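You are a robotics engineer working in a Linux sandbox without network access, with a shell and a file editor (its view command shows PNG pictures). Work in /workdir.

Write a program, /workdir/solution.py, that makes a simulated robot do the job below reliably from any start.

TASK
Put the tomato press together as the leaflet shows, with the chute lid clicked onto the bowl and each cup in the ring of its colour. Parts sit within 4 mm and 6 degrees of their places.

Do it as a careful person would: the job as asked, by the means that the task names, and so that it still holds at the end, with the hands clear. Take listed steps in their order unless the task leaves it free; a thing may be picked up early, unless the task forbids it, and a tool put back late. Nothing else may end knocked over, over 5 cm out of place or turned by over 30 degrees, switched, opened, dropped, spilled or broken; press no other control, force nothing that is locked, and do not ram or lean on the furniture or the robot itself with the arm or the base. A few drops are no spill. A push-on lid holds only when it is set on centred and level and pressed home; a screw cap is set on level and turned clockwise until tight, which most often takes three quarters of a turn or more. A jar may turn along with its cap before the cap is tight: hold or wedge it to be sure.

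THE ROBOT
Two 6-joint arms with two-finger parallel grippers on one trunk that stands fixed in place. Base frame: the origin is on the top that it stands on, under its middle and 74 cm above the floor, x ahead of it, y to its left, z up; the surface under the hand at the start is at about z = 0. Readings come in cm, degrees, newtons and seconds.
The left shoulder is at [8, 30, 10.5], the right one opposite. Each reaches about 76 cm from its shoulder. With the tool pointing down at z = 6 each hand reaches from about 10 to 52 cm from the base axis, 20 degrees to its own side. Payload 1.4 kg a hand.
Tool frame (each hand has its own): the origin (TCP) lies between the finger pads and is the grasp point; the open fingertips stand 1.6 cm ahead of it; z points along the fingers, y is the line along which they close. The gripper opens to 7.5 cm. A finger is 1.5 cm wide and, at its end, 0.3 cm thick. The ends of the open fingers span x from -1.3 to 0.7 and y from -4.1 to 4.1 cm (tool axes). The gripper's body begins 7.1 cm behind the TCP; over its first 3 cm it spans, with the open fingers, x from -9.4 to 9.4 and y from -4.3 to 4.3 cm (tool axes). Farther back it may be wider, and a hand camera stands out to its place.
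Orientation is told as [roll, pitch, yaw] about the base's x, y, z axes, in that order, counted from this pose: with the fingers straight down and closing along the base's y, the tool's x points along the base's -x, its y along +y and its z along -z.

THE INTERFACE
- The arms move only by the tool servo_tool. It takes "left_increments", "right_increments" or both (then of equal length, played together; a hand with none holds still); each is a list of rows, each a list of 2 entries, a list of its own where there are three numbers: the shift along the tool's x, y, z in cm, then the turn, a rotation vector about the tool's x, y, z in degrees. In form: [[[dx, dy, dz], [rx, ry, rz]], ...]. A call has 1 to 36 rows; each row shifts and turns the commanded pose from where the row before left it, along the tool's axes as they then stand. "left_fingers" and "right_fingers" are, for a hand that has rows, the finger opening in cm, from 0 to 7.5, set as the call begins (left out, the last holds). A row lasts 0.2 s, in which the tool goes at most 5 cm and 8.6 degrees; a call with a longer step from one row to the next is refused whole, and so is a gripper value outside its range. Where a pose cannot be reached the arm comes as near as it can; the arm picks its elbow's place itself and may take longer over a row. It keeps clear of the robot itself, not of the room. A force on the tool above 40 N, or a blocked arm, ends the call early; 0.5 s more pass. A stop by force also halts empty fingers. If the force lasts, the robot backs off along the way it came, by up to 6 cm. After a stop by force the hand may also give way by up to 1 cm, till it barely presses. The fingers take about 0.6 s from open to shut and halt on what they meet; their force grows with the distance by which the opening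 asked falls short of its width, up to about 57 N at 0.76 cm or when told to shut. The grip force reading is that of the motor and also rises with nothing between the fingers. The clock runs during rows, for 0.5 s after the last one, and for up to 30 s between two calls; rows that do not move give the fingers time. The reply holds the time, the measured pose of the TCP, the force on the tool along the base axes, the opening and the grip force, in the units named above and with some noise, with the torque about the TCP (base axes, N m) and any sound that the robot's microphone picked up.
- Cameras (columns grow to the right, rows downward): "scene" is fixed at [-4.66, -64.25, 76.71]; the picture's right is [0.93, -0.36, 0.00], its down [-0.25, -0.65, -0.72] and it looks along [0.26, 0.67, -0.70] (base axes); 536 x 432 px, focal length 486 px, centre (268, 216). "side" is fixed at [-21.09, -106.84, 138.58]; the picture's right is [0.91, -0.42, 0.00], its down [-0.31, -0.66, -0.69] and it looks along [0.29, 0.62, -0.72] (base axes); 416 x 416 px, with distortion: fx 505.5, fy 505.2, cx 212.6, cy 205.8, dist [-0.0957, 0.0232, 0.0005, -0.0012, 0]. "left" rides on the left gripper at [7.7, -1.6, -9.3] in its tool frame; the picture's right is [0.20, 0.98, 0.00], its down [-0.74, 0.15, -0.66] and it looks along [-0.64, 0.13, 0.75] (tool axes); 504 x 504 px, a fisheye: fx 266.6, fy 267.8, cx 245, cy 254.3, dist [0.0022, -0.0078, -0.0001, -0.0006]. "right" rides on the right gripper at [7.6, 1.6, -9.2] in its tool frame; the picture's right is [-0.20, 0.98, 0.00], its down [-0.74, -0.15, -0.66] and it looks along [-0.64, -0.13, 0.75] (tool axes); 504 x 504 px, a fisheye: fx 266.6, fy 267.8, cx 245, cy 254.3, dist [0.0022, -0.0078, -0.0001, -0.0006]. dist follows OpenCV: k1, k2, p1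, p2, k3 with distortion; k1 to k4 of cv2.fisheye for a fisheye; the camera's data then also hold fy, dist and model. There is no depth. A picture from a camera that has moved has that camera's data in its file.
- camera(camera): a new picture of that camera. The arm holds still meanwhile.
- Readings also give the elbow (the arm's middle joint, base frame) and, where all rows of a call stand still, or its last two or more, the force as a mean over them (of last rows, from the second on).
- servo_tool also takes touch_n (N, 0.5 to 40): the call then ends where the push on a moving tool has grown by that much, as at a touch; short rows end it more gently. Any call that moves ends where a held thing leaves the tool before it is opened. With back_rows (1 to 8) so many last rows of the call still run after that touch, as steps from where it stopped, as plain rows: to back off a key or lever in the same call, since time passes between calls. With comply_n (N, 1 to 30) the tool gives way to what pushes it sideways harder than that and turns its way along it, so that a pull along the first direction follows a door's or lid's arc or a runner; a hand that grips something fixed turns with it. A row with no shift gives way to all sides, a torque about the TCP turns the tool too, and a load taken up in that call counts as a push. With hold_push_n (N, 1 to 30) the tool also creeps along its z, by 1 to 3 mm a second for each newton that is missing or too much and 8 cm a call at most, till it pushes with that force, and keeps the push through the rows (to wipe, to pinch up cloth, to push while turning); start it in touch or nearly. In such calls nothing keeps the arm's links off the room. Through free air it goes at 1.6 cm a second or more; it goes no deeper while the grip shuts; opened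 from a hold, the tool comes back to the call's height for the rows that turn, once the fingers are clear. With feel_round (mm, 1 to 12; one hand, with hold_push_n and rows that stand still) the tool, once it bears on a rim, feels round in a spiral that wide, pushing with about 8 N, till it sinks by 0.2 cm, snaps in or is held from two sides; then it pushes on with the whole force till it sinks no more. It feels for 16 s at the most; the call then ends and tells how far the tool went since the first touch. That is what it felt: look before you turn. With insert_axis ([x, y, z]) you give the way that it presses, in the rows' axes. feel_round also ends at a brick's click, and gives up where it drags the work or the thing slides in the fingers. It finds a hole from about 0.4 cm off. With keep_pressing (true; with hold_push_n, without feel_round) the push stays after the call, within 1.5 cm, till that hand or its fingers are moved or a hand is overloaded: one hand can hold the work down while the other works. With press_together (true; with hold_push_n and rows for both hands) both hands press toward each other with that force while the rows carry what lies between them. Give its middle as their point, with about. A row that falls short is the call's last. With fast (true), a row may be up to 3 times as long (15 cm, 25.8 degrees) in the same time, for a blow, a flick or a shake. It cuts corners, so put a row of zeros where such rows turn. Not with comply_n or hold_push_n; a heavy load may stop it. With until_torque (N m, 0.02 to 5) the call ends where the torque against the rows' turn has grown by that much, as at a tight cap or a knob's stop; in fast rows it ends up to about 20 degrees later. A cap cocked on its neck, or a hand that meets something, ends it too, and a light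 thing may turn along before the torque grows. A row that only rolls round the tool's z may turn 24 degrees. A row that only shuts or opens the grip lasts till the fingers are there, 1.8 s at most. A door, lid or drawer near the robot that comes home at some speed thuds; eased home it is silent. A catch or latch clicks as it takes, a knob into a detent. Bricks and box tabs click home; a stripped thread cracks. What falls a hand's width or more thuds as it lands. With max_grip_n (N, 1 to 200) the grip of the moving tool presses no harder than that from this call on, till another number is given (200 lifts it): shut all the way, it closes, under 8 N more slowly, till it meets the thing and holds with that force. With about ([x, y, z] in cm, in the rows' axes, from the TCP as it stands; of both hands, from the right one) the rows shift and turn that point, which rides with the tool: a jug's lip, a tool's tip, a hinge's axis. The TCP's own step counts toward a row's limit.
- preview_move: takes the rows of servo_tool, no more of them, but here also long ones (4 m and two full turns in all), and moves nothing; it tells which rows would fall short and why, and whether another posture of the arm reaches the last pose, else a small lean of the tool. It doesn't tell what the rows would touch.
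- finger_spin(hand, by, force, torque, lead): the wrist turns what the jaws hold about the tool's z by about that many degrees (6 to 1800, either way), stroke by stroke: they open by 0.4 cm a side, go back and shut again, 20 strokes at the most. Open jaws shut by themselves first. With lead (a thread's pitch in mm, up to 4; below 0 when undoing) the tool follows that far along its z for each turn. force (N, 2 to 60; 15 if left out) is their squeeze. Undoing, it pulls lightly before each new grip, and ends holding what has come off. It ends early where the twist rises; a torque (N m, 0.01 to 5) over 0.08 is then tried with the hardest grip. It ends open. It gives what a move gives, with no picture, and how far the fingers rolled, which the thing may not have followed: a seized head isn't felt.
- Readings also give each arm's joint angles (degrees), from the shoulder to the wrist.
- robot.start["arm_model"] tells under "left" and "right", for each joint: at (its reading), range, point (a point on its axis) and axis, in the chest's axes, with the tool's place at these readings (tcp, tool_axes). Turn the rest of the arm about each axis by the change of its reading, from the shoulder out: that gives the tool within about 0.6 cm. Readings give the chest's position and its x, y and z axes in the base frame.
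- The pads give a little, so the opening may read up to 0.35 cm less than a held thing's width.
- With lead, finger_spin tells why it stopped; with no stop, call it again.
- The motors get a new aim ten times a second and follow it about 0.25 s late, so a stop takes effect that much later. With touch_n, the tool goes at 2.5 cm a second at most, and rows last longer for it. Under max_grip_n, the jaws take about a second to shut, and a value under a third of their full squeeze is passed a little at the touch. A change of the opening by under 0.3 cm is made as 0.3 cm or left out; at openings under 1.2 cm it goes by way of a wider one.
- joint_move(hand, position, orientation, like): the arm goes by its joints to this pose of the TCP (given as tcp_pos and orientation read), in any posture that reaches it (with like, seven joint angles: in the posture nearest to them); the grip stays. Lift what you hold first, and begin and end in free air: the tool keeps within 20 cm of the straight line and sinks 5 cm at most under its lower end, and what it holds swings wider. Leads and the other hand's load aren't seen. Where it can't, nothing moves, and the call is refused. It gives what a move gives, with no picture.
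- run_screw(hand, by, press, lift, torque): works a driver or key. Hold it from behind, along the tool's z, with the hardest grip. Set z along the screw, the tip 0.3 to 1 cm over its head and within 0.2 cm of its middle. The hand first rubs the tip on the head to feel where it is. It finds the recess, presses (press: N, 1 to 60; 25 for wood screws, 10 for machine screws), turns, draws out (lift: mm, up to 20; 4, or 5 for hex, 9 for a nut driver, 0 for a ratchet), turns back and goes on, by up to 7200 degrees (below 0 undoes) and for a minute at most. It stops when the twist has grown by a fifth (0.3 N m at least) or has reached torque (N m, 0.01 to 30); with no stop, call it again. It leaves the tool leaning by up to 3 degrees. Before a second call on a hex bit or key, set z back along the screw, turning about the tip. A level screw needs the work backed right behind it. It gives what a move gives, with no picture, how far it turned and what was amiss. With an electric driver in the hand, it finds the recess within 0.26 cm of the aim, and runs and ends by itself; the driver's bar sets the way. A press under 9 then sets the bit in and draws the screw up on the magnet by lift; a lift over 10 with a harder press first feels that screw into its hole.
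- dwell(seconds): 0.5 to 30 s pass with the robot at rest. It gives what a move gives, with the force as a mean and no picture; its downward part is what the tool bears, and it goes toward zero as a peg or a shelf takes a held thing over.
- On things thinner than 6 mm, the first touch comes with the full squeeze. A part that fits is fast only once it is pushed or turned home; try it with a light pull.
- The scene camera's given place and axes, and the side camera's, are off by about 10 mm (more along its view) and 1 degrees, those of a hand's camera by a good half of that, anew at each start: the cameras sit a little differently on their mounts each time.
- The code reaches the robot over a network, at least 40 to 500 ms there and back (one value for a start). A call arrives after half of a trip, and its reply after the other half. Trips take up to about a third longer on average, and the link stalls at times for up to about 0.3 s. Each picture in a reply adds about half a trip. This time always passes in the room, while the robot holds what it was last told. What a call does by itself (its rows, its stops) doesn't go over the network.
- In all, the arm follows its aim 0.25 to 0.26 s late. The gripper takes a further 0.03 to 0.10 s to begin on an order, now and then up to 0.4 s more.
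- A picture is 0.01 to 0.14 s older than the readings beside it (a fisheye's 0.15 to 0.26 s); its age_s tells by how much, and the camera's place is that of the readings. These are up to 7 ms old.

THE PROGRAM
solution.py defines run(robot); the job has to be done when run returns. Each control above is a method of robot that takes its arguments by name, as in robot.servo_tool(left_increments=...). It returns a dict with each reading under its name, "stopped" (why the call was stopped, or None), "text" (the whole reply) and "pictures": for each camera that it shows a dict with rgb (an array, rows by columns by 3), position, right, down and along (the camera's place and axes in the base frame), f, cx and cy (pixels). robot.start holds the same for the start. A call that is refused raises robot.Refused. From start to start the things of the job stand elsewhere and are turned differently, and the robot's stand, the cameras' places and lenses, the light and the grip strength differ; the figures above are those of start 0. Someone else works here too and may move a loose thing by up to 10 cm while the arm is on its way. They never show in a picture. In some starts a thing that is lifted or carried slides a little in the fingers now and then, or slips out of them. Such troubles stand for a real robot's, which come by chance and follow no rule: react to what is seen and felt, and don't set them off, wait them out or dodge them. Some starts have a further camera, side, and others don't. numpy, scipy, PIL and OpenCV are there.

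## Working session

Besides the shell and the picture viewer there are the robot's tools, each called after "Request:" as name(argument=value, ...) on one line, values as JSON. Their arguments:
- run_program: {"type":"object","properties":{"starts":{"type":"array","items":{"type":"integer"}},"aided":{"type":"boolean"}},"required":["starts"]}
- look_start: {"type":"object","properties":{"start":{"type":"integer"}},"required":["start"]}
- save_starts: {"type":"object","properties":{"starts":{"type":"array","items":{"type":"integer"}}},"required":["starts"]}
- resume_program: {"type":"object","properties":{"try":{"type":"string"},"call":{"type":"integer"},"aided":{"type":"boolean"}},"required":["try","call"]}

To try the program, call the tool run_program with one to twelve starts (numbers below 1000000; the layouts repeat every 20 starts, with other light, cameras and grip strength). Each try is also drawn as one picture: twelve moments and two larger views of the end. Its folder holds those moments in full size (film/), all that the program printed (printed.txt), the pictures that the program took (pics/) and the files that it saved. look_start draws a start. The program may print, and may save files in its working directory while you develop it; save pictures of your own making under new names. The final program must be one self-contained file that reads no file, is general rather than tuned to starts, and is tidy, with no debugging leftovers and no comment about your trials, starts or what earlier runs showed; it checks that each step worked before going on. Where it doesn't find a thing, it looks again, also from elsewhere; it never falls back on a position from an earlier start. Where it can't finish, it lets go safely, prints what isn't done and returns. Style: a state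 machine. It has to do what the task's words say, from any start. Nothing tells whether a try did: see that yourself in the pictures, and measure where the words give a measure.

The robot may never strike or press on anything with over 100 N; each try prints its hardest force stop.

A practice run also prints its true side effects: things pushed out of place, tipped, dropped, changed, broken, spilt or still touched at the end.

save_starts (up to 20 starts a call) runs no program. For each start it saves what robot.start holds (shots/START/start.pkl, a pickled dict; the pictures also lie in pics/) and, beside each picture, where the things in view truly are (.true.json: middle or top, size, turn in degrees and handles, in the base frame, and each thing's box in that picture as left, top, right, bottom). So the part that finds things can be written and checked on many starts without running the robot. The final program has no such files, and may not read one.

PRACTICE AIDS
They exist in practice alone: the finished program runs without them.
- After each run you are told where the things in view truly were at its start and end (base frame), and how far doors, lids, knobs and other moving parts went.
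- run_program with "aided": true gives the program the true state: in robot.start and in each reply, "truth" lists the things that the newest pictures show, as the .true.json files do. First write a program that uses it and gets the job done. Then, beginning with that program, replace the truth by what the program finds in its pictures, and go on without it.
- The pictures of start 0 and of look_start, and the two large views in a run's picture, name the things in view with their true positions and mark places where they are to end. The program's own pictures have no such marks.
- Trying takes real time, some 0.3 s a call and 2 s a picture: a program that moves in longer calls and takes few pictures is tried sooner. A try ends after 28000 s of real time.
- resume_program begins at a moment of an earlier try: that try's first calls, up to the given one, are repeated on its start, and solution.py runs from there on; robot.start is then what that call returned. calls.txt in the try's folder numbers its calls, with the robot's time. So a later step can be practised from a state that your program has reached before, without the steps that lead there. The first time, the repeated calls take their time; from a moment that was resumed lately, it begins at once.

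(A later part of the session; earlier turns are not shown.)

```bash
cd /workdir && cat src/f_belief.py src/g_scene.py
```

```text
# ---------------------------------------------------------------- what is known of the arms and the things

FIT_FLOOR = sigmas(0.03, 0.03, 0.03, 0.15, 0.15, 0.15)
SLACK = sigmas(0.09, 0.09, 0.1, 0.25, 0.3, 0.25)
JOINTS, SAG, ROOT, FLANGE, PLAY, MOUNT = (slice(a, a + 6) for a in range(0, 36, 6))
ARM_SPREAD = np.r_[[1.0, 1.0, 1.2, 2.0, 2.0, 1.5], [1e-4, 0.02, 0.03, 0.08, 0.1, 1e-4], [0.6, 0.6, 0.3, 0.5, 0.5, 0.3],
                   [0.25, 0.25, 0.25, 0.8, 0.8, 0.8], np.sqrt(np.diag(SLACK)), [0.4, 0.4, 0.9, 0.5, 0.5, 0.5]]


class Belief:
    """A Kalman filter over small corrections to its members, each of which takes its own in by correct()."""

    def __init__(self):
        self.cov, self.rows = np.zeros((0, 0)), {}

    def reset(self, member, spread):
        """From now on the member is known within this covariance, whatever is known of the others."""
        if member not in self.rows:
            self.rows[member] = len(self.cov) + np.arange(len(spread))
            self.cov = np.pad(self.cov, (0, len(spread)))
        self.fade(self.rows[member], 0.0, spread)

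    def fade(self, rows, kept, added):
        self.cov[rows] *= kept
        self.cov[:, rows] *= kept
        self.cov[np.ix_(rows, rows)] += added

    def turn(self, thing, angle, doubt):
        """Turns a thing about its axis; its turn is then known within doubt."""
        rows, J = self.rows[thing], np.kron(np.eye(2), rot_z(-angle))
        thing.pose = thing.pose @ pose(rot_z(angle))
        self.cov[rows] = J @ self.cov[rows]
        self.cov[:, rows] = self.cov[:, rows] @ J.T
        self.fade(rows[5:], 0.0, doubt ** 2)

    def matrix(self, terms):
        H = np.zeros((6, len(self.cov)))
        for member, part in terms:
            H[:, self.rows[member]] += part
        return H

    def spread(self, terms):
        """The covariance of a sum of the members' corrections, each times its matrix."""
        H = self.matrix(terms)
        return H @ self.cov @ H.T + 1e-6 * np.eye(6)

    def learn(self, terms, expected, fit, floor=FIT_FLOOR):
        """Takes in a fit of a pose that was expected elsewhere, and whose nudge the terms make up."""
        H = self.matrix(terms)
        shared = self.cov @ H.T
        gain = shared @ np.linalg.inv(np.eye(6) + fit.info @ (H @ shared + floor))
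        correction = gain @ (fit.info @ gap(expected, fit.pose) + fit.pull)
        self.cov -= gain @ fit.info @ shared.T
        self.cov = (self.cov + self.cov.T) / 2
        for member, rows in self.rows.items():
            member.correct(correction[rows])


class ArmModel:
    """Where a tool and its camera truly are at given readings of the joints."""

    def __init__(self, name, belief):
        self.name, self.side, self.belief = name, SIDES[name], belief
        self.errors = np.zeros(len(ARM_SPREAD))
        belief.reset(self, sigmas(*ARM_SPREAD))
        s = self.side
        along = unit([-0.643, 0.1335 * s, 0.7542])
        right = unit(np.cross([-0.7385, 0.153 * s, -0.6565], along))
        self.drawn_mount = pose(np.array([right, np.cross(along, right), along]).T, (7.72, -1.58 * s, -9.3))
        self.root = shift(6, 30 * s, 0)
        self.q, self.width, self.seen_at = np.zeros(6), 7.5, np.zeros(6)

    def correct(self, change):
        self.errors += change

    def true_tool(self, q):
        e = self.errors
        tool = forward(self.side, q + e[JOINTS] + e[SAG] * weight_pull(self.side, q))
        return nudge(nudge(self.root, e[ROOT]) @ inv(self.root) @ tool, e[FLANGE] + e[PLAY])

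    def posture_for(self, tool):
        """The readings at which the tool truly has this pose."""
        q = inverse(self.side, tool)
        for _ in range(3):
            q = inverse(self.side, forward(self.side, q) @ np.linalg.inv(self.true_tool(q)) @ tool)
        return q

    @property
    def world(self):
        return self.true_tool(self.q)

    @property
    def mount(self):
        return nudge(self.drawn_mount, self.errors[MOUNT])

    @property
    def camera(self):
        return self.world @ self.mount

    def terms(self, M):
        """How the errors of the model move a pose M that rides with the tool."""
        J, pull, tool = jacobian(self.side, self.q), weight_pull(self.side, self.q), self.world
        moves = np.c_[J, J * pull, carried(self.root, tool), np.eye(6), np.eye(6), np.zeros((6, 6))]
        return [(self, carried(tool, M) @ moves)]

    def mount_terms(self, M):
        """How the error of the camera's mount moves what is seen at pose M in its axes."""
        return [(self, np.c_[np.zeros((6, 30)), -carried(np.eye(4), M)])]

    def loosen(self):
        """Forgets as much of the joints' play as they may have changed it by since the last picture."""
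        kept = 0.85 * math.exp(-np.linalg.norm(self.q - self.seen_at) / 40)
        self.errors[PLAY] *= kept
        self.belief.fade(self.belief.rows[self][PLAY], kept, (1 - kept ** 2) * SLACK)
        self.seen_at = self.q


class Thing:
    """A thing of the job. Its pose is told in the axes of its holder: the table (None), the base or an arm.

    order is the number of turns about its axis that leave it looking the same, or 0 if it is round."""

    def __init__(self, name, solids, colour, order=0):
        self.name, self.solids, self.colour, self.order = name, solids, colour, order
        self.pose, self.holder, self.fit = None, None, None
        self.points, self.normals = skin_of(solids, 1.2)
        self.radius = np.hypot(*self.points[:, :2].T).max()
        self.height = self.points[:, 2].max()
        self.foot = np.abs(self.points[:, :2]).max(0).min()
        self.body = [s for s in solids if isinstance(s, Lathe) and not s.frame[:3, 3].any()]
        self.features = [s for s in solids if s not in self.body and self.radius < 12]
        self.turn_proof = 0
        self.stands_at = 0.3 if self.radius < 12 else 0
        self.floor = FIT_FLOOR * (100 if self.height < 2 < 12 < self.radius else 1)

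    def correct(self, change):
        if self.pose is not None:
            self.pose = nudge(self.pose, change)

    @property
    def world(self):
        return self.pose if self.holder is None else self.holder.world @ self.pose

    def terms(self, M):
        """How the errors of this thing and of its holder move a pose M that rides with it."""
        return [(self, carried(self.world, M))] + ([] if self.holder is None else self.holder.terms(M))
# ---------------------------------------------------------------- finding and following the things

#        name: shape, order, colour (mean and spread of brightness, red over green, yellow over blue)
LOOKS = {
    "green cup": (cup_shape, 0, ((3.8, -0.6, 0.28), (0.5, 0.2, 0.12))),
    "red cup": (cup_shape, 0, ((3.7, 1.2, 0.72), (0.6, 0.35, 0.25))),
    "base": (base_shape, 1, ((4.75, 0.03, 0.13), (0.4, 0.04, 0.04))),
    "bowl": (bowl_shape, 1, ((4.4, -0.07, -0.035), (0.3, 0.04, 0.04))),
    "funnel": (funnel_shape, 0, ((4.1, 0.95, 0.57), (0.4, 0.27, 0.18))),
    "lid": (lid_shape, 0, ((4.7, -0.045, -0.025), (0.3, 0.04, 0.04))),
    "sieve": (sieve_shape, 0, ((4.25, -0.04, 0.01), (0.45, 0.06, 0.05))),
    "cage": (cage_shape, 6, ((4.75, 0.03, 0.13), (0.35, 0.05, 0.04))),
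    "pusher": (pusher_shape, 0, ((3.5, -0.03, -0.01), (0.3, 0.07, 0.05))),
    "auger": (auger_shape, 2, ((3.85, 0.31, 0.45), (0.35, 0.08, 0.16))),
    "seal": (seal_shape, 0, ((4.0, -0.48, -0.66), (0.45, 0.12, 0.16))),
    "green tray": (tray_shape, 2, ((4.4, -0.18, 0.045), (0.3, 0.04, 0.04))),
    "white tray": (tray_shape, 2, ((4.9, 0.04, 0.06), (0.35, 0.04, 0.04))),
}
TRAYS = ("green tray", "white tray")
TABLE = np.stack(np.meshgrid(np.arange(-4, 60, 0.6), np.arange(-85, 85, 0.6)), -1).reshape(-1, 2)
MAST = [Lathe([(0, 0), (5.2, 0), (5.2, 5), (0, 5)], drawn=False),
        Lathe([(0, 0), (3, 0), (3, 90), (0, 90)], pose(rot_y(-12), (0, 0, 4)), drawn=False)]
STANDING = sigmas(0.7, 0.7, 0.2, 0.15, 0.15, 5)
GOOD_FIT, FAIR_FIT, LEAST_EDGES = 0.6, 0.5, 14


class Hunt:
    """A search of the whole table, in one picture, for a thing that stands upright on it."""

    def __init__(self, view, camera, thing, blockers):
        self.view, self.thing, self.eye, self.to_camera = view, thing, camera[:3, 3], inv(camera)
        self.rng, self.outlines = np.random.default_rng(0), {}
        self.free = view.usable.copy()
        for solid in blockers[0][0]:
            corners = view.project(apply(blockers[0][1], solid.points))
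            cv2.fillConvexPoly(self.free, cv2.convexHull(corners.astype(np.int32)), 0)
        self.likeness = view.likeness(thing.colour) * self.free

    def bearing(self, places):
        return np.degrees(np.arctan2(self.eye[1] - places[:, 1], self.eye[0] - places[:, 0]))

    def pixels(self, places, points):
        """Where these points of the thing would show, for each of its places (x, y, turn)."""
        M = spin(2, places[:, 2])
        M[:, :2, 3], M[:, 2, 3] = places[:, :2], self.thing.stands_at
        M = (self.to_camera @ M).astype(np.float32)
        return self.view.project(points.astype(np.float32) @ M[:, :3, :3].swapaxes(1, 2) + M[:, None, :3, 3])

    def colour(self, places, count):
        points = self.thing.points[np.linspace(0, len(self.thing.points) - 1, count).astype(int)]
        at = self.view.index(self.pixels(places, points))
        return self.likeness[at].sum(1) / np.maximum(self.free[at].sum(1), 0.5 * count)

    def outline(self, far, bearing):
        """Edge points, and points just beyond them, as they show from that far and that side."""
        if (far, bearing) not in self.outlines:
            eye = rot_z(bearing) @ [far, 0, self.eye[2]]
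            p, t, n, there, _ = all_edges(self.thing.solids, eye)
            k = np.flatnonzero(there)
            k = k[::len(k) // 250 + 1]
            k = k[first_hit(self.thing.solids, np.eye(4), eye, p[k] + 0.04 * n[k] - eye) > 1]
            k = k[np.linspace(0, len(k) - 1, 70).astype(int)]
            self.outlines[far, bearing] = np.stack([p[k], p[k] + 0.05 * t[k]])
        return self.outlines[far, bearing]

    def edges(self, places, level):
        far = 8 * np.rint(np.linalg.norm(places[:, :2] - self.eye[:2], axis=1) / 8) + 0.1
        bearing = 30 * np.rint((self.bearing(places) - places[:, 2]) % (360 / (self.thing.order or 360)) / 30)
        keys, which = np.unique(np.c_[far, bearing], axis=0, return_inverse=True)
        value = np.zeros(len(places))
        for k, key in enumerate(keys):
            at, beyond = (self.pixels(places[which == k], p) for p in self.outline(*key))
            index = self.view.index(at)
            seen = self.view.edge_maps()[level][(bin_of((beyond - at)[..., ::-1] * [-1, 1]), *index)]
            value[which == k] = (seen * self.free[index]).sum(1) / np.maximum(self.free[index].sum(1), 45)
        return value * BLURS[level]

    def turned(self, places):
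        """The places with their turns brought into one period; a round thing faces the eye."""
        order, bearing = self.thing.order, self.bearing(places)
        places[:, 2] = bearing - ((bearing - places[:, 2]) % (360 / order) if order else 0)
        return places

    def best_places(self, allowed, count):
        places = self.turned(np.c_[allowed, self.rng.uniform(0, 360, len(allowed))])
        places = places[self.colour(places, 12) > 0.25]
        places = places[self.rng.permutation(len(places))[:4000]]
        lever = np.array([1, 1, math.radians(self.thing.radius) if self.thing.order else 0])
        for level, step in ((0, 0.1 * self.thing.radius), (0, 0.05 * self.thing.radius), (1, 0.2), (1, 0)):
            if not len(places):
                return []
            value = self.edges(places, level) + 0.5 * self.colour(places, 40)
            order, kept = np.argsort(-value)[:500], []
            while len(order) and len(kept) < (24 if step > 0.2 else 8 if step else count):
                kept.append(places[order[0]])
                order = order[np.linalg.norm((places[order] - kept[-1]) * lever, axis=1) > max(2 * step, 1.0)]
            places = np.array(kept)
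            if step:
                more = np.repeat(places, 50, 0) + self.rng.normal(size=(50 * len(kept), 3)) * step / (lever + 1e-9)
                places = self.turned(np.r_[places, more])
        return [pose(rot_z(a), (x, y, self.thing.stands_at)) for x, y, a in places]


class Scene:
    """All that the hands' cameras have told of the things."""

    def __init__(self, belief):
        self.belief = belief
        self.things = {name: Thing(name, shape(), colour, order) for name, (shape, order, colour) in LOOKS.items()}

    def known(self):
        return [thing for thing in self.things.values() if thing.pose is not None]

    def put(self, thing, holder, world, spread):
        """The thing now rides with this holder, at that pose within that covariance."""
        thing.holder, thing.pose = holder, world if holder is None else inv(holder.world) @ world
        self.belief.reset(thing, spread)

    def blockers(self, arm, thing):
        to_camera = inv(arm.camera)
        return [(finger_shape(round(arm.width, 1)), inv(arm.mount))] + [
            (other.solids, to_camera @ other.world) for other in self.known() if other is not thing]

    def sight(self, arm, thing):
        """The pose that the thing should have in the camera's axes, and the terms of its error."""
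        world = thing.world
        M = inv(arm.camera) @ world
        return M, thing.terms(world) + [(member, -J) for member, J in arm.terms(world)] + arm.mount_terms(M)

    def fit_fingers(self, arm, view):
        M = inv(arm.mount)
        terms = arm.mount_terms(M)
        fit = locate(view, finger_shape(round(arm.width, 2)), M, self.belief.spread(terms), tries=5)
        if fit.score > GOOD_FIT:
            self.belief.learn(terms, M, fit)

    def colour_share(self, view, thing, M, blockers):
        """How well the colour goes with the thing where it would show at pose M, and what share of it would."""
        step = len(thing.points) // 200 + 1
        points, normals = apply(M, thing.points[::step]), thing.normals[::step] @ M[:3, :3].T
        points = (points + 0.05 * normals)[(unit(-points) * normals).sum(1) > 0.2]
        points = points[first_hit(thing.solids, M, np.zeros(3), points) > 1]
        whole = len(points)
        points = points[view.usable[view.index(view.project(points))] > 0]
        for solids, at in blockers:
            points = points[first_hit(solids, at, np.zeros(3), points) > 1]
        likeness = view.likeness(thing.colour)[view.index(view.project(points))]
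        return likeness.sum() / max(len(points), 1), len(points) / max(whole, 1)

    def follow(self, arm, view, thing, doubt=None):
        """Fits a known thing to a picture: True if it is there, False if not, None if the picture can't tell.

        With a doubt, the thing may have moved by that covariance since it was last seen."""
        (M, terms), blockers = self.sight(arm, thing), self.blockers(arm, thing)
        spread = self.belief.spread(terms) + FIT_FLOOR
        fit = locate(view, thing.solids, M, spread, blockers)
        if doubt is not None and fit.score < 0.7:
            moved = locate(view, thing.solids, M, spread + doubt, blockers, tries=5)
            if moved.score > max(fit.score + 0.08, FAIR_FIT) and moved.count > LEAST_EDGES:
                self.belief.fade(self.belief.rows[thing], 1.0, doubt)
                fit = moved
        thing.fit = fit
        if fit.count < LEAST_EDGES:
            return None
        if fit.score < FAIR_FIT:
            return False
        self.belief.learn(terms, M, fit, thing.floor)
        self.find_turn(arm, view, thing)
        return True

    def open_places(self, thing):
        """The places on the table where the thing could stand."""
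        places = TABLE[np.linalg.norm(TABLE, axis=1) > 4 + thing.foot]
        for other in self.known():
            if other is not thing and other.holder is None and (other.name in TRAYS) == (thing.name in TRAYS):
                places = places[np.linalg.norm(places - other.pose[:2, 3], axis=1) > 0.8 * (thing.foot + other.foot)]
        return places

    def find(self, arm, view, thing):
        """Looks for a thing whose place isn't known; tells whether it was found."""
        blockers, found = self.blockers(arm, thing), []
        standing = STANDING * (np.diag([1, 1, 0.01, 1, 1, 1]) if thing.stands_at == 0 else 1)
        for world in Hunt(view, arm.camera, thing, blockers).best_places(self.open_places(thing), 3):
            self.put(thing, None, world, standing)
            M, terms = self.sight(arm, thing)
            fit = locate(view, thing.solids, M, self.belief.spread(terms), blockers, swarm=600)
            colour, share = self.colour_share(view, thing, fit.pose, blockers)
            thing.pose, fit.colour, fit.share = None, colour, share
            found.append((fit.score + 0.3 * colour, world, fit))
        if not found:
            return False
        _, world, fit = max(found, key=lambda f: f[0])
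        thing.fit = fit
        if fit.score < GOOD_FIT or fit.colour < 0.55 or fit.count < 30 or (fit.share < 0.6 and fit.count < 170):
            return False
        self.put(thing, None, world, standing)
        M, terms = self.sight(arm, thing)
        self.belief.learn(terms, M, fit, thing.floor + sigmas(0, 0, 0, 0, 0, 5))
        thing.turn_proof = 0
        self.find_turn(arm, view, thing)
        return True

    def find_turn(self, arm, view, thing):
        """Tries every turn of a nearly round thing about its axis, unless an earlier picture has settled it."""
        if not thing.features or thing.turn_proof > 6:
            return
        M = self.sight(arm, thing)[0]
        blockers = self.blockers(arm, thing) + [(thing.body, M)]
        turns, merits = np.arange(0, 360 / thing.order, 3), []
        for turn in turns:
            o = Outline(view, thing.features, M @ pose(rot_z(turn)), blockers)
            merits.append((view.agreement(o.pixels, o.normals, 1.5) - 0.35) @ o.weight if len(o.ids) else 0)
        merits, best = np.array(merits), turns[np.argmax(merits)]
        proof = merits.max() - merits[np.abs(wrap((turns - best) * thing.order)) > 25].max()
        if proof > thing.turn_proof:
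            thing.turn_proof = proof
            self.belief.turn(thing, best, 3)
```

```bash
cd /workdir && cat src/h_arm.py src/i_plan.py src/j_job.py
```

```text
# ---------------------------------------------------------------- moving an arm

ROWS_A_CALL = 36
FRICTION = np.array([0.36, 0.8, 0.7, 0.75, 0.58, 0.5])
WIDE_OPEN = 7.5


class Stopped(Exception):
    """A move that should have gone through free air did not."""


def camera_pose(picture):
    u, _, vt = np.linalg.svd(np.array([picture[k] for k in ("right", "down", "along")]).T)
    return pose(u @ vt, picture["position"])


class Arm(ArmModel):
    """An arm whose soft joints are led by as much as their friction and their load hold them back."""

    def __init__(self, robot, name, belief):
        super().__init__(name, belief)
        self.robot = robot
        self.read(robot.start)
        self.aim = forward(self.side, self.q)
        self.drawn_mount = inv(self.aim) @ camera_pose(robot.start["pictures"][name])
        self.lag = np.c_[np.zeros(6), FRICTION]
        self.lag_spread = np.tile(sigmas(0.4, 0.1), (6, 1, 1))

    def read(self, reply):
        roll, pitch, yaw = reply[self.name + "_orientation"]
        tool = pose(rot_z(yaw) @ rot_y(pitch) @ rot_x(roll) @ TOOL_DOWN, reply[self.name + "_tcp_pos"])
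        self.q, self.width, self.reply = inverse(self.side, tool), reply[self.name + "_gripper_width"], reply

    def look(self):
        picture = self.robot.camera(camera=self.name)["pictures"][self.name]
        self.q = inverse(self.side, camera_pose(picture) @ inv(self.drawn_mount))
        self.loosen()
        return View(picture)

    def command(self, tools, fingers=None, **options):
        """Sends the aim through these poses, a row or more for each; tells why it stopped, if it did."""
        rows = []
        for tool in tools:
            whole = gap(self.aim, tool)
            count = int(max(np.linalg.norm(whole[:3]) / 4.8, np.linalg.norm(whole[3:]) / 8.3)) + 1
            for left in range(count, 0, -1):
                step = gap(self.aim, blend(self.aim, tool, 1 / left)).round(6)
                rows.append([step[:3].tolist(), step[3:].tolist()])
                self.aim = nudge(self.aim, step)
        if fingers is not None:
            options[self.name + "_fingers"] = float(fingers)
        for k in range(0, len(rows), ROWS_A_CALL):
            self.read(self.robot.servo_tool(**{self.name + "_increments": rows[k:k + ROWS_A_CALL]}, **options))
            if self.reply["stopped"]:
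                self.lose_aim()
                return self.reply["stopped"]
        return None

    def lose_aim(self):
        """The robot has moved the aim by itself, to about where the tool is."""
        self.aim = forward(self.side, self.q)
        self.doubt_lag(0.4)

    def doubt_lag(self, by):
        self.lag_spread[:, 0, 0] += by ** 2

    def follow(self, postures, free=True, **options):
        """Takes the joints through these readings, a row each. In free air it learns how they lag."""
        steps, sense, aims = np.diff(np.vstack([self.q, postures]), axis=0), np.zeros(6), []
        for posture, step in zip(postures, steps):
            sense = np.clip(sense + step / 0.12, -1, 1)
            aims.append(posture + self.lag[:, 0] + sense * self.lag[:, 1])
        stopped = self.command(forward(self.side, np.array(aims + aims[-1:])), **options)
        if stopped and free:
            raise Stopped(stopped)
        if free:
            self.doubt_lag(0.05 + 0.004 * np.abs(steps.sum(0)).max())
            self.learn_lag(sense, postures[-1] - self.q, 0.2 + 0.08 * np.abs(steps).max())
        return stopped

    def learn_lag(self, sense, short, noise):
        for k in np.flatnonzero(np.abs(sense) == 1):
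            h, P = np.array([1, sense[k]]), self.lag_spread[k]
            gain = P @ h / (h @ P @ h + noise ** 2)
            self.lag[k] += gain * np.clip(short[k], -1, 1)
            self.lag_spread[k] = P - np.outer(gain, h @ P)

    def travel(self, way, speed=3.0, **options):
        """Goes by the joints through some postures, easing from one to the next."""
        postures, start = [], self.q
        for goal in way:
            s = np.linspace(0, 1, int(1.5 * way_length(self.side, start, goal) / speed) + 3)[1:, None]
            postures += list(start + (goal - start) * s * s * (3 - 2 * s))
            start = goal
        self.follow(postures, **options)
        if np.abs(self.q - way[-1]).max() > 2.5:
            self.align_aim(way[-1])

    def align_aim(self, q):
        """Sets the aim anew, at a posture close by."""
        tool = forward(self.side, q)
        angles = Rotation.from_matrix(tool[:3, :3] @ TOOL_DOWN).as_euler("xyz", degrees=True)
        try:
            self.read(self.robot.joint_move(hand=self.name, position=tool[:3, 3].tolist(),
                                            orientation=angles.tolist(), like=np.insert(q, 2, 0).tolist()))
        except self.robot.Refused as refusal:
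            raise Stopped(str(refusal))
        self.aim, self.lag[:, 0] = tool, 0
        self.doubt_lag(0.2)

    def glide(self, goal, speed=0.6, **options):
        """Takes the tool along a straight line to where it truly has the pose goal."""
        start = self.world
        way = gap(start, goal)
        count = int(max(np.linalg.norm(way[:3]), np.linalg.norm(way[3:]) / 3) / speed) + 2
        tools = np.array([blend(start, goal, k / count) for k in range(1, count + 1)])
        return self.follow(list(self.posture_for(tools)), **options)

    def settle(self, goal, point, within, tries=4):
        """Glides to a pose, and again until a point that rides with the tool is that close to its place."""
        for _ in range(tries):
            off = apply(self.world, point) - apply(goal, point)
            if np.linalg.norm(off * [1, 1, 0.3]) < within and np.linalg.norm(gap(self.world, goal)[3:]) < 1.2:
                return
            self.glide(goal)

    def set_fingers(self, opening):
        self.command([self.aim], opening)
        self.doubt_lag(0.2)


def way_length(side, a, b):
    """About how far the hand goes between two postures, with its turn counted in."""
    tools = forward(side, np.linspace(a, b, 4))
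    return max(np.linalg.norm(np.diff(tools[:, :3, 3], axis=0), axis=1).sum(),
               np.linalg.norm(rotvec(inv(tools[0]) @ tools[-1])) / 1.7, np.abs(a - b).max() / 2)
# ---------------------------------------------------------------- grips and ways

@dataclasses.dataclass
class Step:
    """A step of the leaflet, and how its part is held for it."""

    part: str
    host: str           # what it sits on
    seat: tuple         # its place in the host's axes
    entry: float        # the height over the seat at which the narrow fit begins
    lip: tuple          # radius and height of the edge that the fingers pass; at radius 0 they take it across
    depth: float        # how far they pass it
    width: float        # of what they hold
    gape: float         # how much wider than that they are opened
    tilts: tuple        # of the tool from the upright
    lean: float = 0     # of the wall that they hold
    shut: float = 0     # the opening asked for to hold it
    keyed: bool = False  # whether its turn about its axis matters
    push: float = 0     # the force that takes it home

    def grip(self, turn, side, tilt):
        """The tool's pose in the part's axes, and the way in which it comes off the part."""
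        wall = rot_z(turn) @ rot_x(-side * self.lean)
        R = wall @ rot_y(-tilt) @ TOOL_DOWN
        tips = rot_z(turn) @ [0, side * self.lip[0], self.lip[1]]
        tips += wall @ [self.depth / 2 * math.tan(math.radians(tilt - 20)), 0, -self.depth]
        return pose(R, tips - R @ [-0.13, 0, 1.6]), wall[:, 2]


STEPS = [
    Step("red cup", "base", (5.77, -9.43, 0.5), 0.8, (3.26, 7.0), 1.6, 0.35, 2.0, (10, 20, 30, 40), lean=3),
    Step("green cup", "base", (-5.77, -9.43, 0.5), 0.8, (3.26, 7.0), 1.6, 0.35, 2.0, (10, 20, 30, 40), lean=3),
    Step("bowl", "base", (0, 0, 9.9), 1.8, (5.33, 6.2), 2.0, 0.45, 2.0, (20, 30, 40, 50), keyed=True),
    Step("seal", "base", (0, 0, 10.4), 1.3, (0, 1.15), 0.75, 4.44, 1.4, (10, 14, 18, 22, 26), shut=4.2),
    Step("cage", "bowl", (0, 0, 0.5), 5.7, (4.78, 6.38), 1.0, 0.45, 1.8, (20, 30, 40, 50)),
    Step("sieve", "bowl", (0, 0, 0.5), 1.2, (4.22, 7.6), 1.2, 0.45, 1.8, (20, 30, 40, 50)),
    Step("auger", "base", (0, 0, 11.7), 3.3, (0, 7.4), 1.9, 1.52, 2.0, (20, 30, 40, 50)),
    Step("lid", "bowl", (0, 0, 3.4), 2.8, (0, 8.5), 2.8, 4.86, 2.2, (20, 30, 40, 50, 60), push=20),
    Step("funnel", "lid", (0, 0, 7.2), 1.3, (5.18, 3.6), 1.8, 0.35, 1.6, (-20, 0, 20, 40), lean=48),
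    Step("pusher", "lid", (0, 0, 4.2), 4.6, (0, 7.9), 2.2, 2.56, 2.0, (30, 40, 50, 60)),
]
STAND_OFF, HOVER, FAR = 3.5, 2.0, 4.0


def tucked(swing):
    """A posture that is high and near the shoulder, with the camera on the table."""
    return np.array([swing, -27, 100, 85, 90, 0], float)


def raised(M, by):
    return shift(0, 0, by) @ M


class Room:
    """What an arm has to keep clear of."""

    def __init__(self, scene, arm, other, other_posture):
        self.arm = arm
        self.solids = [(MAST, np.eye(4))] + [([s for s in t.solids if s.drawn or t.name not in TRAYS], t.world)
                                             for t in scene.known() if t.holder is not arm]
        self.load = [np.pad(apply(t.pose, t.points[::len(t.points) // 150 + 1]), ((0, 0), (0, 1)))
                     for t in scene.known() if t.holder is arm]
        hand = placed(other.true_tool(other_posture), gripper_balls(other.side, WIDE_OPEN))
        self.other = np.r_[self.links(other, other_posture), hand[hand[:, 3] > 0], hand[::7]] + [0, 0, 0, 2]

    @staticmethod
    def links(arm, q):
        frames = link_frames(arm.side, q)
        return np.concatenate([placed(frames[k], balls) for k, balls in LINK_BALLS.items()], -2)

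    def gaps(self, q, width, loaded=True):
        """For each posture, the room left to the table, to the other arm and to each thing, up to FAR."""
        hand = np.vstack([gripper_balls(self.arm.side, width), *(self.load if loaded else [])])
        balls = np.concatenate([placed(self.arm.true_tool(q), hand), self.links(self.arm, q)], 1)
        centres, radii = balls[..., :3].reshape(-1, 3), balls[..., 3].ravel()
        near = np.linalg.norm(centres - self.other[:, :3].mean(0), axis=1) < 40
        to_arm = np.full(len(centres), np.inf)
        to_arm[near] = (cdist(centres[near], self.other[:, :3]) - self.other[:, 3]).min(1)
        gaps = [centres[:, 2] - 0.3, to_arm] + [distance_to(s, M, centres, FAR + radii) for s, M in self.solids]
        return np.minimum((np.array(gaps) - radii).reshape(len(gaps), len(q), -1).min(2), FAR).T

    def strain(self, tools, width, least=0.15):
        """For each row of tool poses, a cost that grows near the joints' limits and near things."""
        q = self.arm.posture_for(tools)
        reached = np.linalg.norm((self.arm.true_tool(q) - tools)[..., :3, 3], axis=-1) < 0.1
        slack = np.where(reached, leeway(q), -1).min(1)
        cost = np.where(slack > 1.5, 4 * np.exp(-slack / 5) + (np.abs(q[..., 4] - 90).max(1) / 70) ** 2
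                        + (np.abs(q[..., 5]).max(1) / 130) ** 2, np.inf)
        fine = np.isfinite(cost)
        if fine.any():
            gaps = self.gaps(q[fine].reshape(-1, 6), width, loaded=False).reshape(fine.sum(), q.shape[1], -1).min(1)
            cost[fine] += np.where(gaps.min(1) > least, 5 * np.exp(-gaps / 0.7).sum(1), np.inf)
        return cost

    def detours(self, q):
        """Postures over this one, and between it and the tucked one."""
        tool, out = forward(self.arm.side, q), [tucked(q[0]), (q + tucked(q[0])) / 2]
        across = rot_z(-self.arm.side * q[0])[:, 1]
        for rise, back in itertools.product((2.5, 5, 8, 12, 17), (0, 7)):
            for pitch in (0, 10, 20, 30, 40):
                higher = pose(rot(-pitch * across) @ tool[:3, :3], tool[:3, 3] + rise * UP - back * np.cross(across, UP))
                if leeway(inverse(self.arm.side, higher)) > 1.5:
                    out.append(inverse(self.arm.side, higher))
                    break
        return out

    def route(self, goal, width, margin=2.0):
        """The postures that lead the arm clear of everything to goal, or None."""
        side, nodes = self.arm.side, [self.arm.q] + self.detours(self.arm.q)
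        first = len(nodes)
        nodes += self.detours(goal) + [goal]
        ends = np.array([nodes[0], goal])
        end_gaps, end_places = self.gaps(ends, width), forward(side, ends)[:, :3, 3]

        @functools.cache
        def length(i, j):
            return way_length(side, nodes[i], nodes[j])

        @functools.cache
        def clear(i, j):
            q = np.linspace(nodes[i], nodes[j], int(length(i, j) / 1.5) + 2)
            away = cdist(forward(side, q)[:, :3, 3], end_places)[..., None]
            needed = np.minimum(end_gaps - 0.3 * np.abs(end_gaps) - 0.15 + 0.12 * away, margin).min(1)
            return all((self.gaps(q[part], width) > needed[part]).all() for part in (np.s_[2::4], np.s_[:]) if len(q[part]))

        last = len(nodes) - 1
        ways = [(0, last)] + [(0, k, last) for k in range(1, last)]
        ways += [(0, i, j, last) for i in range(1, first) for j in range(first, last)]
        for way in sorted(ways, key=lambda w: sum(length(*leg) + 4 for leg in zip(w, w[1:]))):
            if all(clear(*leg) for leg in sorted(zip(way, way[1:]), key=lambda leg: length(*leg))):
                return [nodes[k] for k in way[1:]]
        return None


@dataclasses.dataclass
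class Plan:
    arm: Arm
    grip: np.ndarray    # the tool's pose in the part's axes
    away: np.ndarray    # the way off the part, in its axes
    turn: float         # of the part on its host
    drop: float         # the height over the seat at which it is let go
    cost: float


def hover_height(scene, step):
    """How high over its seat a part is clear of all that stands round the seat."""
    part, seat = scene.things[step.part], apply(scene.things[step.host].world, step.seat)
    points = np.concatenate([apply(t.world, t.points) for t in scene.known() if t is not part])
    under = np.linalg.norm((points - seat)[:, :2], axis=1) < part.foot + 0.3
    return max(points[under, 2].max(initial=0) - seat[2] + 0.3, step.entry) + HOVER


def best_plan(scene, room, step, shunned=()):
    """The grip with which this arm can best take the part where it stands, and set it on its seat."""
    part, arm = scene.things[step.part], room.arm
    seat, hover = scene.things[step.host].world @ shift(*step.seat), hover_height(scene, step)
    turns, best = np.arange(0, 360, 10), None
    for side, tilt in itertools.product((-1, 1) if step.lip[0] else (1,), step.tilts):
        grips, aways = (np.array(v) for v in zip(*(step.grip(turn, side, tilt) for turn in turns)))
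        backs = np.array([[shift(*away * d) for d in (0, step.depth, step.depth + STAND_OFF)] for away in aways])
        take = room.strain(part.world @ backs @ grips[:, None], step.width + step.gape)
        for earlier in shunned:
            take += 3 * np.exp(-np.linalg.norm((grips - earlier)[:, :3, :3], axis=(1, 2)) / 0.5)
        if not np.isfinite(take).any():
            continue
        for drop in (0, 0.3, 0.5, 0.7, 0.9, 1.1):
            lifts = np.array([shift(0, 0, h) for h in np.linspace(drop, hover, 5)])
            put = room.strain(seat @ lifts @ grips[:, None], step.width + 0.6) + 2.5 * drop + abs(tilt - 25) / 40
            i, j = [np.argmin(take + put)] * 2 if step.keyed else (np.argmin(take), np.argmin(put))
            if take[i] + put[j] < (best.cost if best else np.inf):
                best = Plan(arm, grips[i], aways[i], turns[j] - turns[i], drop, take[i] + put[j])
    return best
# ---------------------------------------------------------------- the job, as a state machine

SWINGS = (("left", 15), ("right", 15), ("left", 60), ("right", 60), ("right", -35), ("left", -35))
IN_HAND = sigmas(0.15, 0.15, 0.15, 2, 2, 2)
SLID = sigmas(0.5, 0.5, 0.6, 7, 7, 7)
NUDGED = sigmas(1.2, 1.2, 0.05, 0.1, 0.1, 8)
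SET_DOWN = sigmas(0.15, 0.15, 0.4, 1.5, 1.5, 2)
ATTEMPTS = 4


class Job:
    """Each state is a method that returns the next one."""

    def __init__(self, robot):
        self.robot, belief = robot, Belief()
        self.scene = Scene(belief)
        self.arms = {name: Arm(robot, name, belief) for name in SIDES}
        self.todo, self.plan, self.tried = list(STEPS), None, []

    def run(self, state):
        while state is not None:
            state = state()

    # What the states share

    @property
    def step(self):
        return self.todo[0]

    @property
    def part(self):
        return self.scene.things[self.step.part]

    @property
    def arm(self):
        return self.plan.arm

    def other(self, arm):
        return next(other for other in self.arms.values() if other is not arm)

    def parked(self, arm):
        return tucked(-45 if self.scene.things["base"].world[1, 3] * arm.side > 0 else 0)

    def go(self, arm, posture, opening=None):
        other = self.other(arm)
        way = Room(self.scene, arm, other, other.q).route(posture, max(arm.width, opening or 0))
        if way is None:
            raise Stopped("no clear way")
        arm.travel(way, fingers=opening)

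    def look(self, arm, watched=None, doubt=None):
        """Takes a picture and follows the things near the hand in it; tells whether the watched one is there."""
        self.view, near = arm.look(), arm.world[:3, 3]
        seen = None if watched is None else self.scene.follow(arm, self.view, watched, doubt)
        for thing in self.scene.known():
            if thing is not watched and thing.name not in TRAYS and np.linalg.norm(thing.world[:3, 3] - near) < 28:
                self.scene.follow(arm, self.view, thing)
        return seen

    def seat(self):
        return self.scene.things[self.step.host].world @ shift(*self.step.seat)

    def tool_over_seat(self, height):
        """The tool's pose that holds the part upright at this height over its seat."""
        over = self.seat() @ shift(0, 0, height)
        if not self.step.keyed:
            planned = over @ pose(rot_z(self.plan.turn)) @ self.plan.grip @ inv(self.part.pose)
            over = over @ pose(rot_z(heading((inv(over) @ planned)[:, 0])))
        return over @ inv(self.part.pose)

    def off_seat(self):
        return gap(self.seat(), self.part.world)

    # The states

    def survey(self):
        for arm in self.arms.values():
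            self.scene.fit_fingers(arm, View(self.robot.start["pictures"][arm.name]))
            tool, across = forward(arm.side, arm.q), rot_z(-arm.side * arm.q[0])[:, 1]
            lifted = pose(rot(-15 * across) @ tool[:3, :3], tool[:3, 3] + 7 * UP)
            arm.travel([inverse(arm.side, lifted), tucked(arm.q[0])])
            arm.align_aim(tucked(15))
        for name, swing in SWINGS:
            arm = self.arms[name]
            if self.other(arm).q[0] > 30:
                self.other(arm).travel([tucked(15)])
            arm.travel([tucked(swing)])
            view = arm.look()
            self.scene.fit_fingers(arm, view)
            for thing in self.scene.known():
                self.scene.follow(arm, view, thing)
            for thing in self.scene.things.values():
                if thing.pose is None:
                    self.scene.find(arm, view, thing)
            if all(t.pose is not None for t in self.scene.things.values() if t.name not in TRAYS):
                break
        return self.choose

    def choose(self):
        if not self.todo:
            return self.finish
        plans = [best_plan(self.scene, Room(self.scene, arm, self.other(arm), self.parked(self.other(arm))),
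                           self.step, self.tried) for arm in self.arms.values()]
        self.plan = min((plan for plan in plans if plan), key=lambda plan: plan.cost, default=None)
        if self.plan is None:
            return self.finish
        other = self.other(self.arm)
        if np.abs(other.q - self.parked(other)).max() > 3:
            self.go(other, self.parked(other))
        return self.reach

    def before_grip(self, distance):
        return self.part.world @ shift(*self.plan.away * distance) @ self.plan.grip

    def reach(self):
        step, arm = self.step, self.arm
        self.go(arm, arm.posture_for(self.before_grip(step.depth + STAND_OFF)), step.width + step.gape)
        if not self.look(arm, self.part, NUDGED):
            return self.finish
        return self.grasp

    def grasp(self):
        step, arm = self.step, self.arm
        arm.glide(self.before_grip(step.depth + 1.2), speed=1)
        self.look(arm, self.part)
        arm.settle(self.before_grip(step.depth + 0.6), np.zeros(3), 0.15)
        arm.glide(self.before_grip(0))
        arm.settle(self.before_grip(0), np.zeros(3), 0.12, tries=2)
        arm.set_fingers(step.shut)
        self.scene.put(self.part, arm, self.part.world, IN_HAND)
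        arm.glide(raised(arm.world, 2.0))
        if not self.look(arm, self.part, SLID):
            return self.finish
        return self.carry

    def carry(self):
        step, arm = self.step, self.arm
        self.go(arm, arm.posture_for(self.tool_over_seat(hover_height(self.scene, step))))
        if not self.look(arm, self.part, SLID):
            return self.finish
        return self.insert

    def insert(self):
        step, arm = self.step, self.arm
        arm.settle(self.tool_over_seat(hover_height(self.scene, step) - 1), self.part.pose[:3, 3], 0.2)
        arm.glide(self.tool_over_seat(step.entry + 0.7))
        self.look(arm, self.part, SLID)
        arm.settle(self.tool_over_seat(step.entry + 0.4), self.part.pose[:3, 3], 0.07)
        arm.glide(self.tool_over_seat(max(step.entry - 1.0, self.plan.drop - 0.1)), speed=0.3, free=False)
        if step.entry - 1 > self.plan.drop:
            arm.glide(self.tool_over_seat(self.plan.drop - 0.1), speed=0.5, free=False)
        self.look(arm, self.part, SLID)
        return self.release

    def release(self):
        step, arm, part = self.step, self.arm, self.part
        away = part.world[:3, :3] @ self.plan.away
        turn = heading((inv(self.seat()) @ part.world)[:, 0])
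        arm.set_fingers(step.width + 0.8)
        self.scene.put(part, self.scene.things["base"], self.seat() @ pose(rot_z(turn)), SET_DOWN)
        arm.glide(shift(*away * (step.depth + 0.5)) @ arm.world, free=False)
        arm.glide(raised(arm.world, max(hover_height(self.scene, step) - step.depth - 1, 2)), speed=1)
        self.look(arm, part, SLID)
        self.todo.pop(0)
        self.tried = []
        return self.choose

    def finish(self):
        return None


def run(robot):
    job = Job(robot)
    job.run(job.survey)
```

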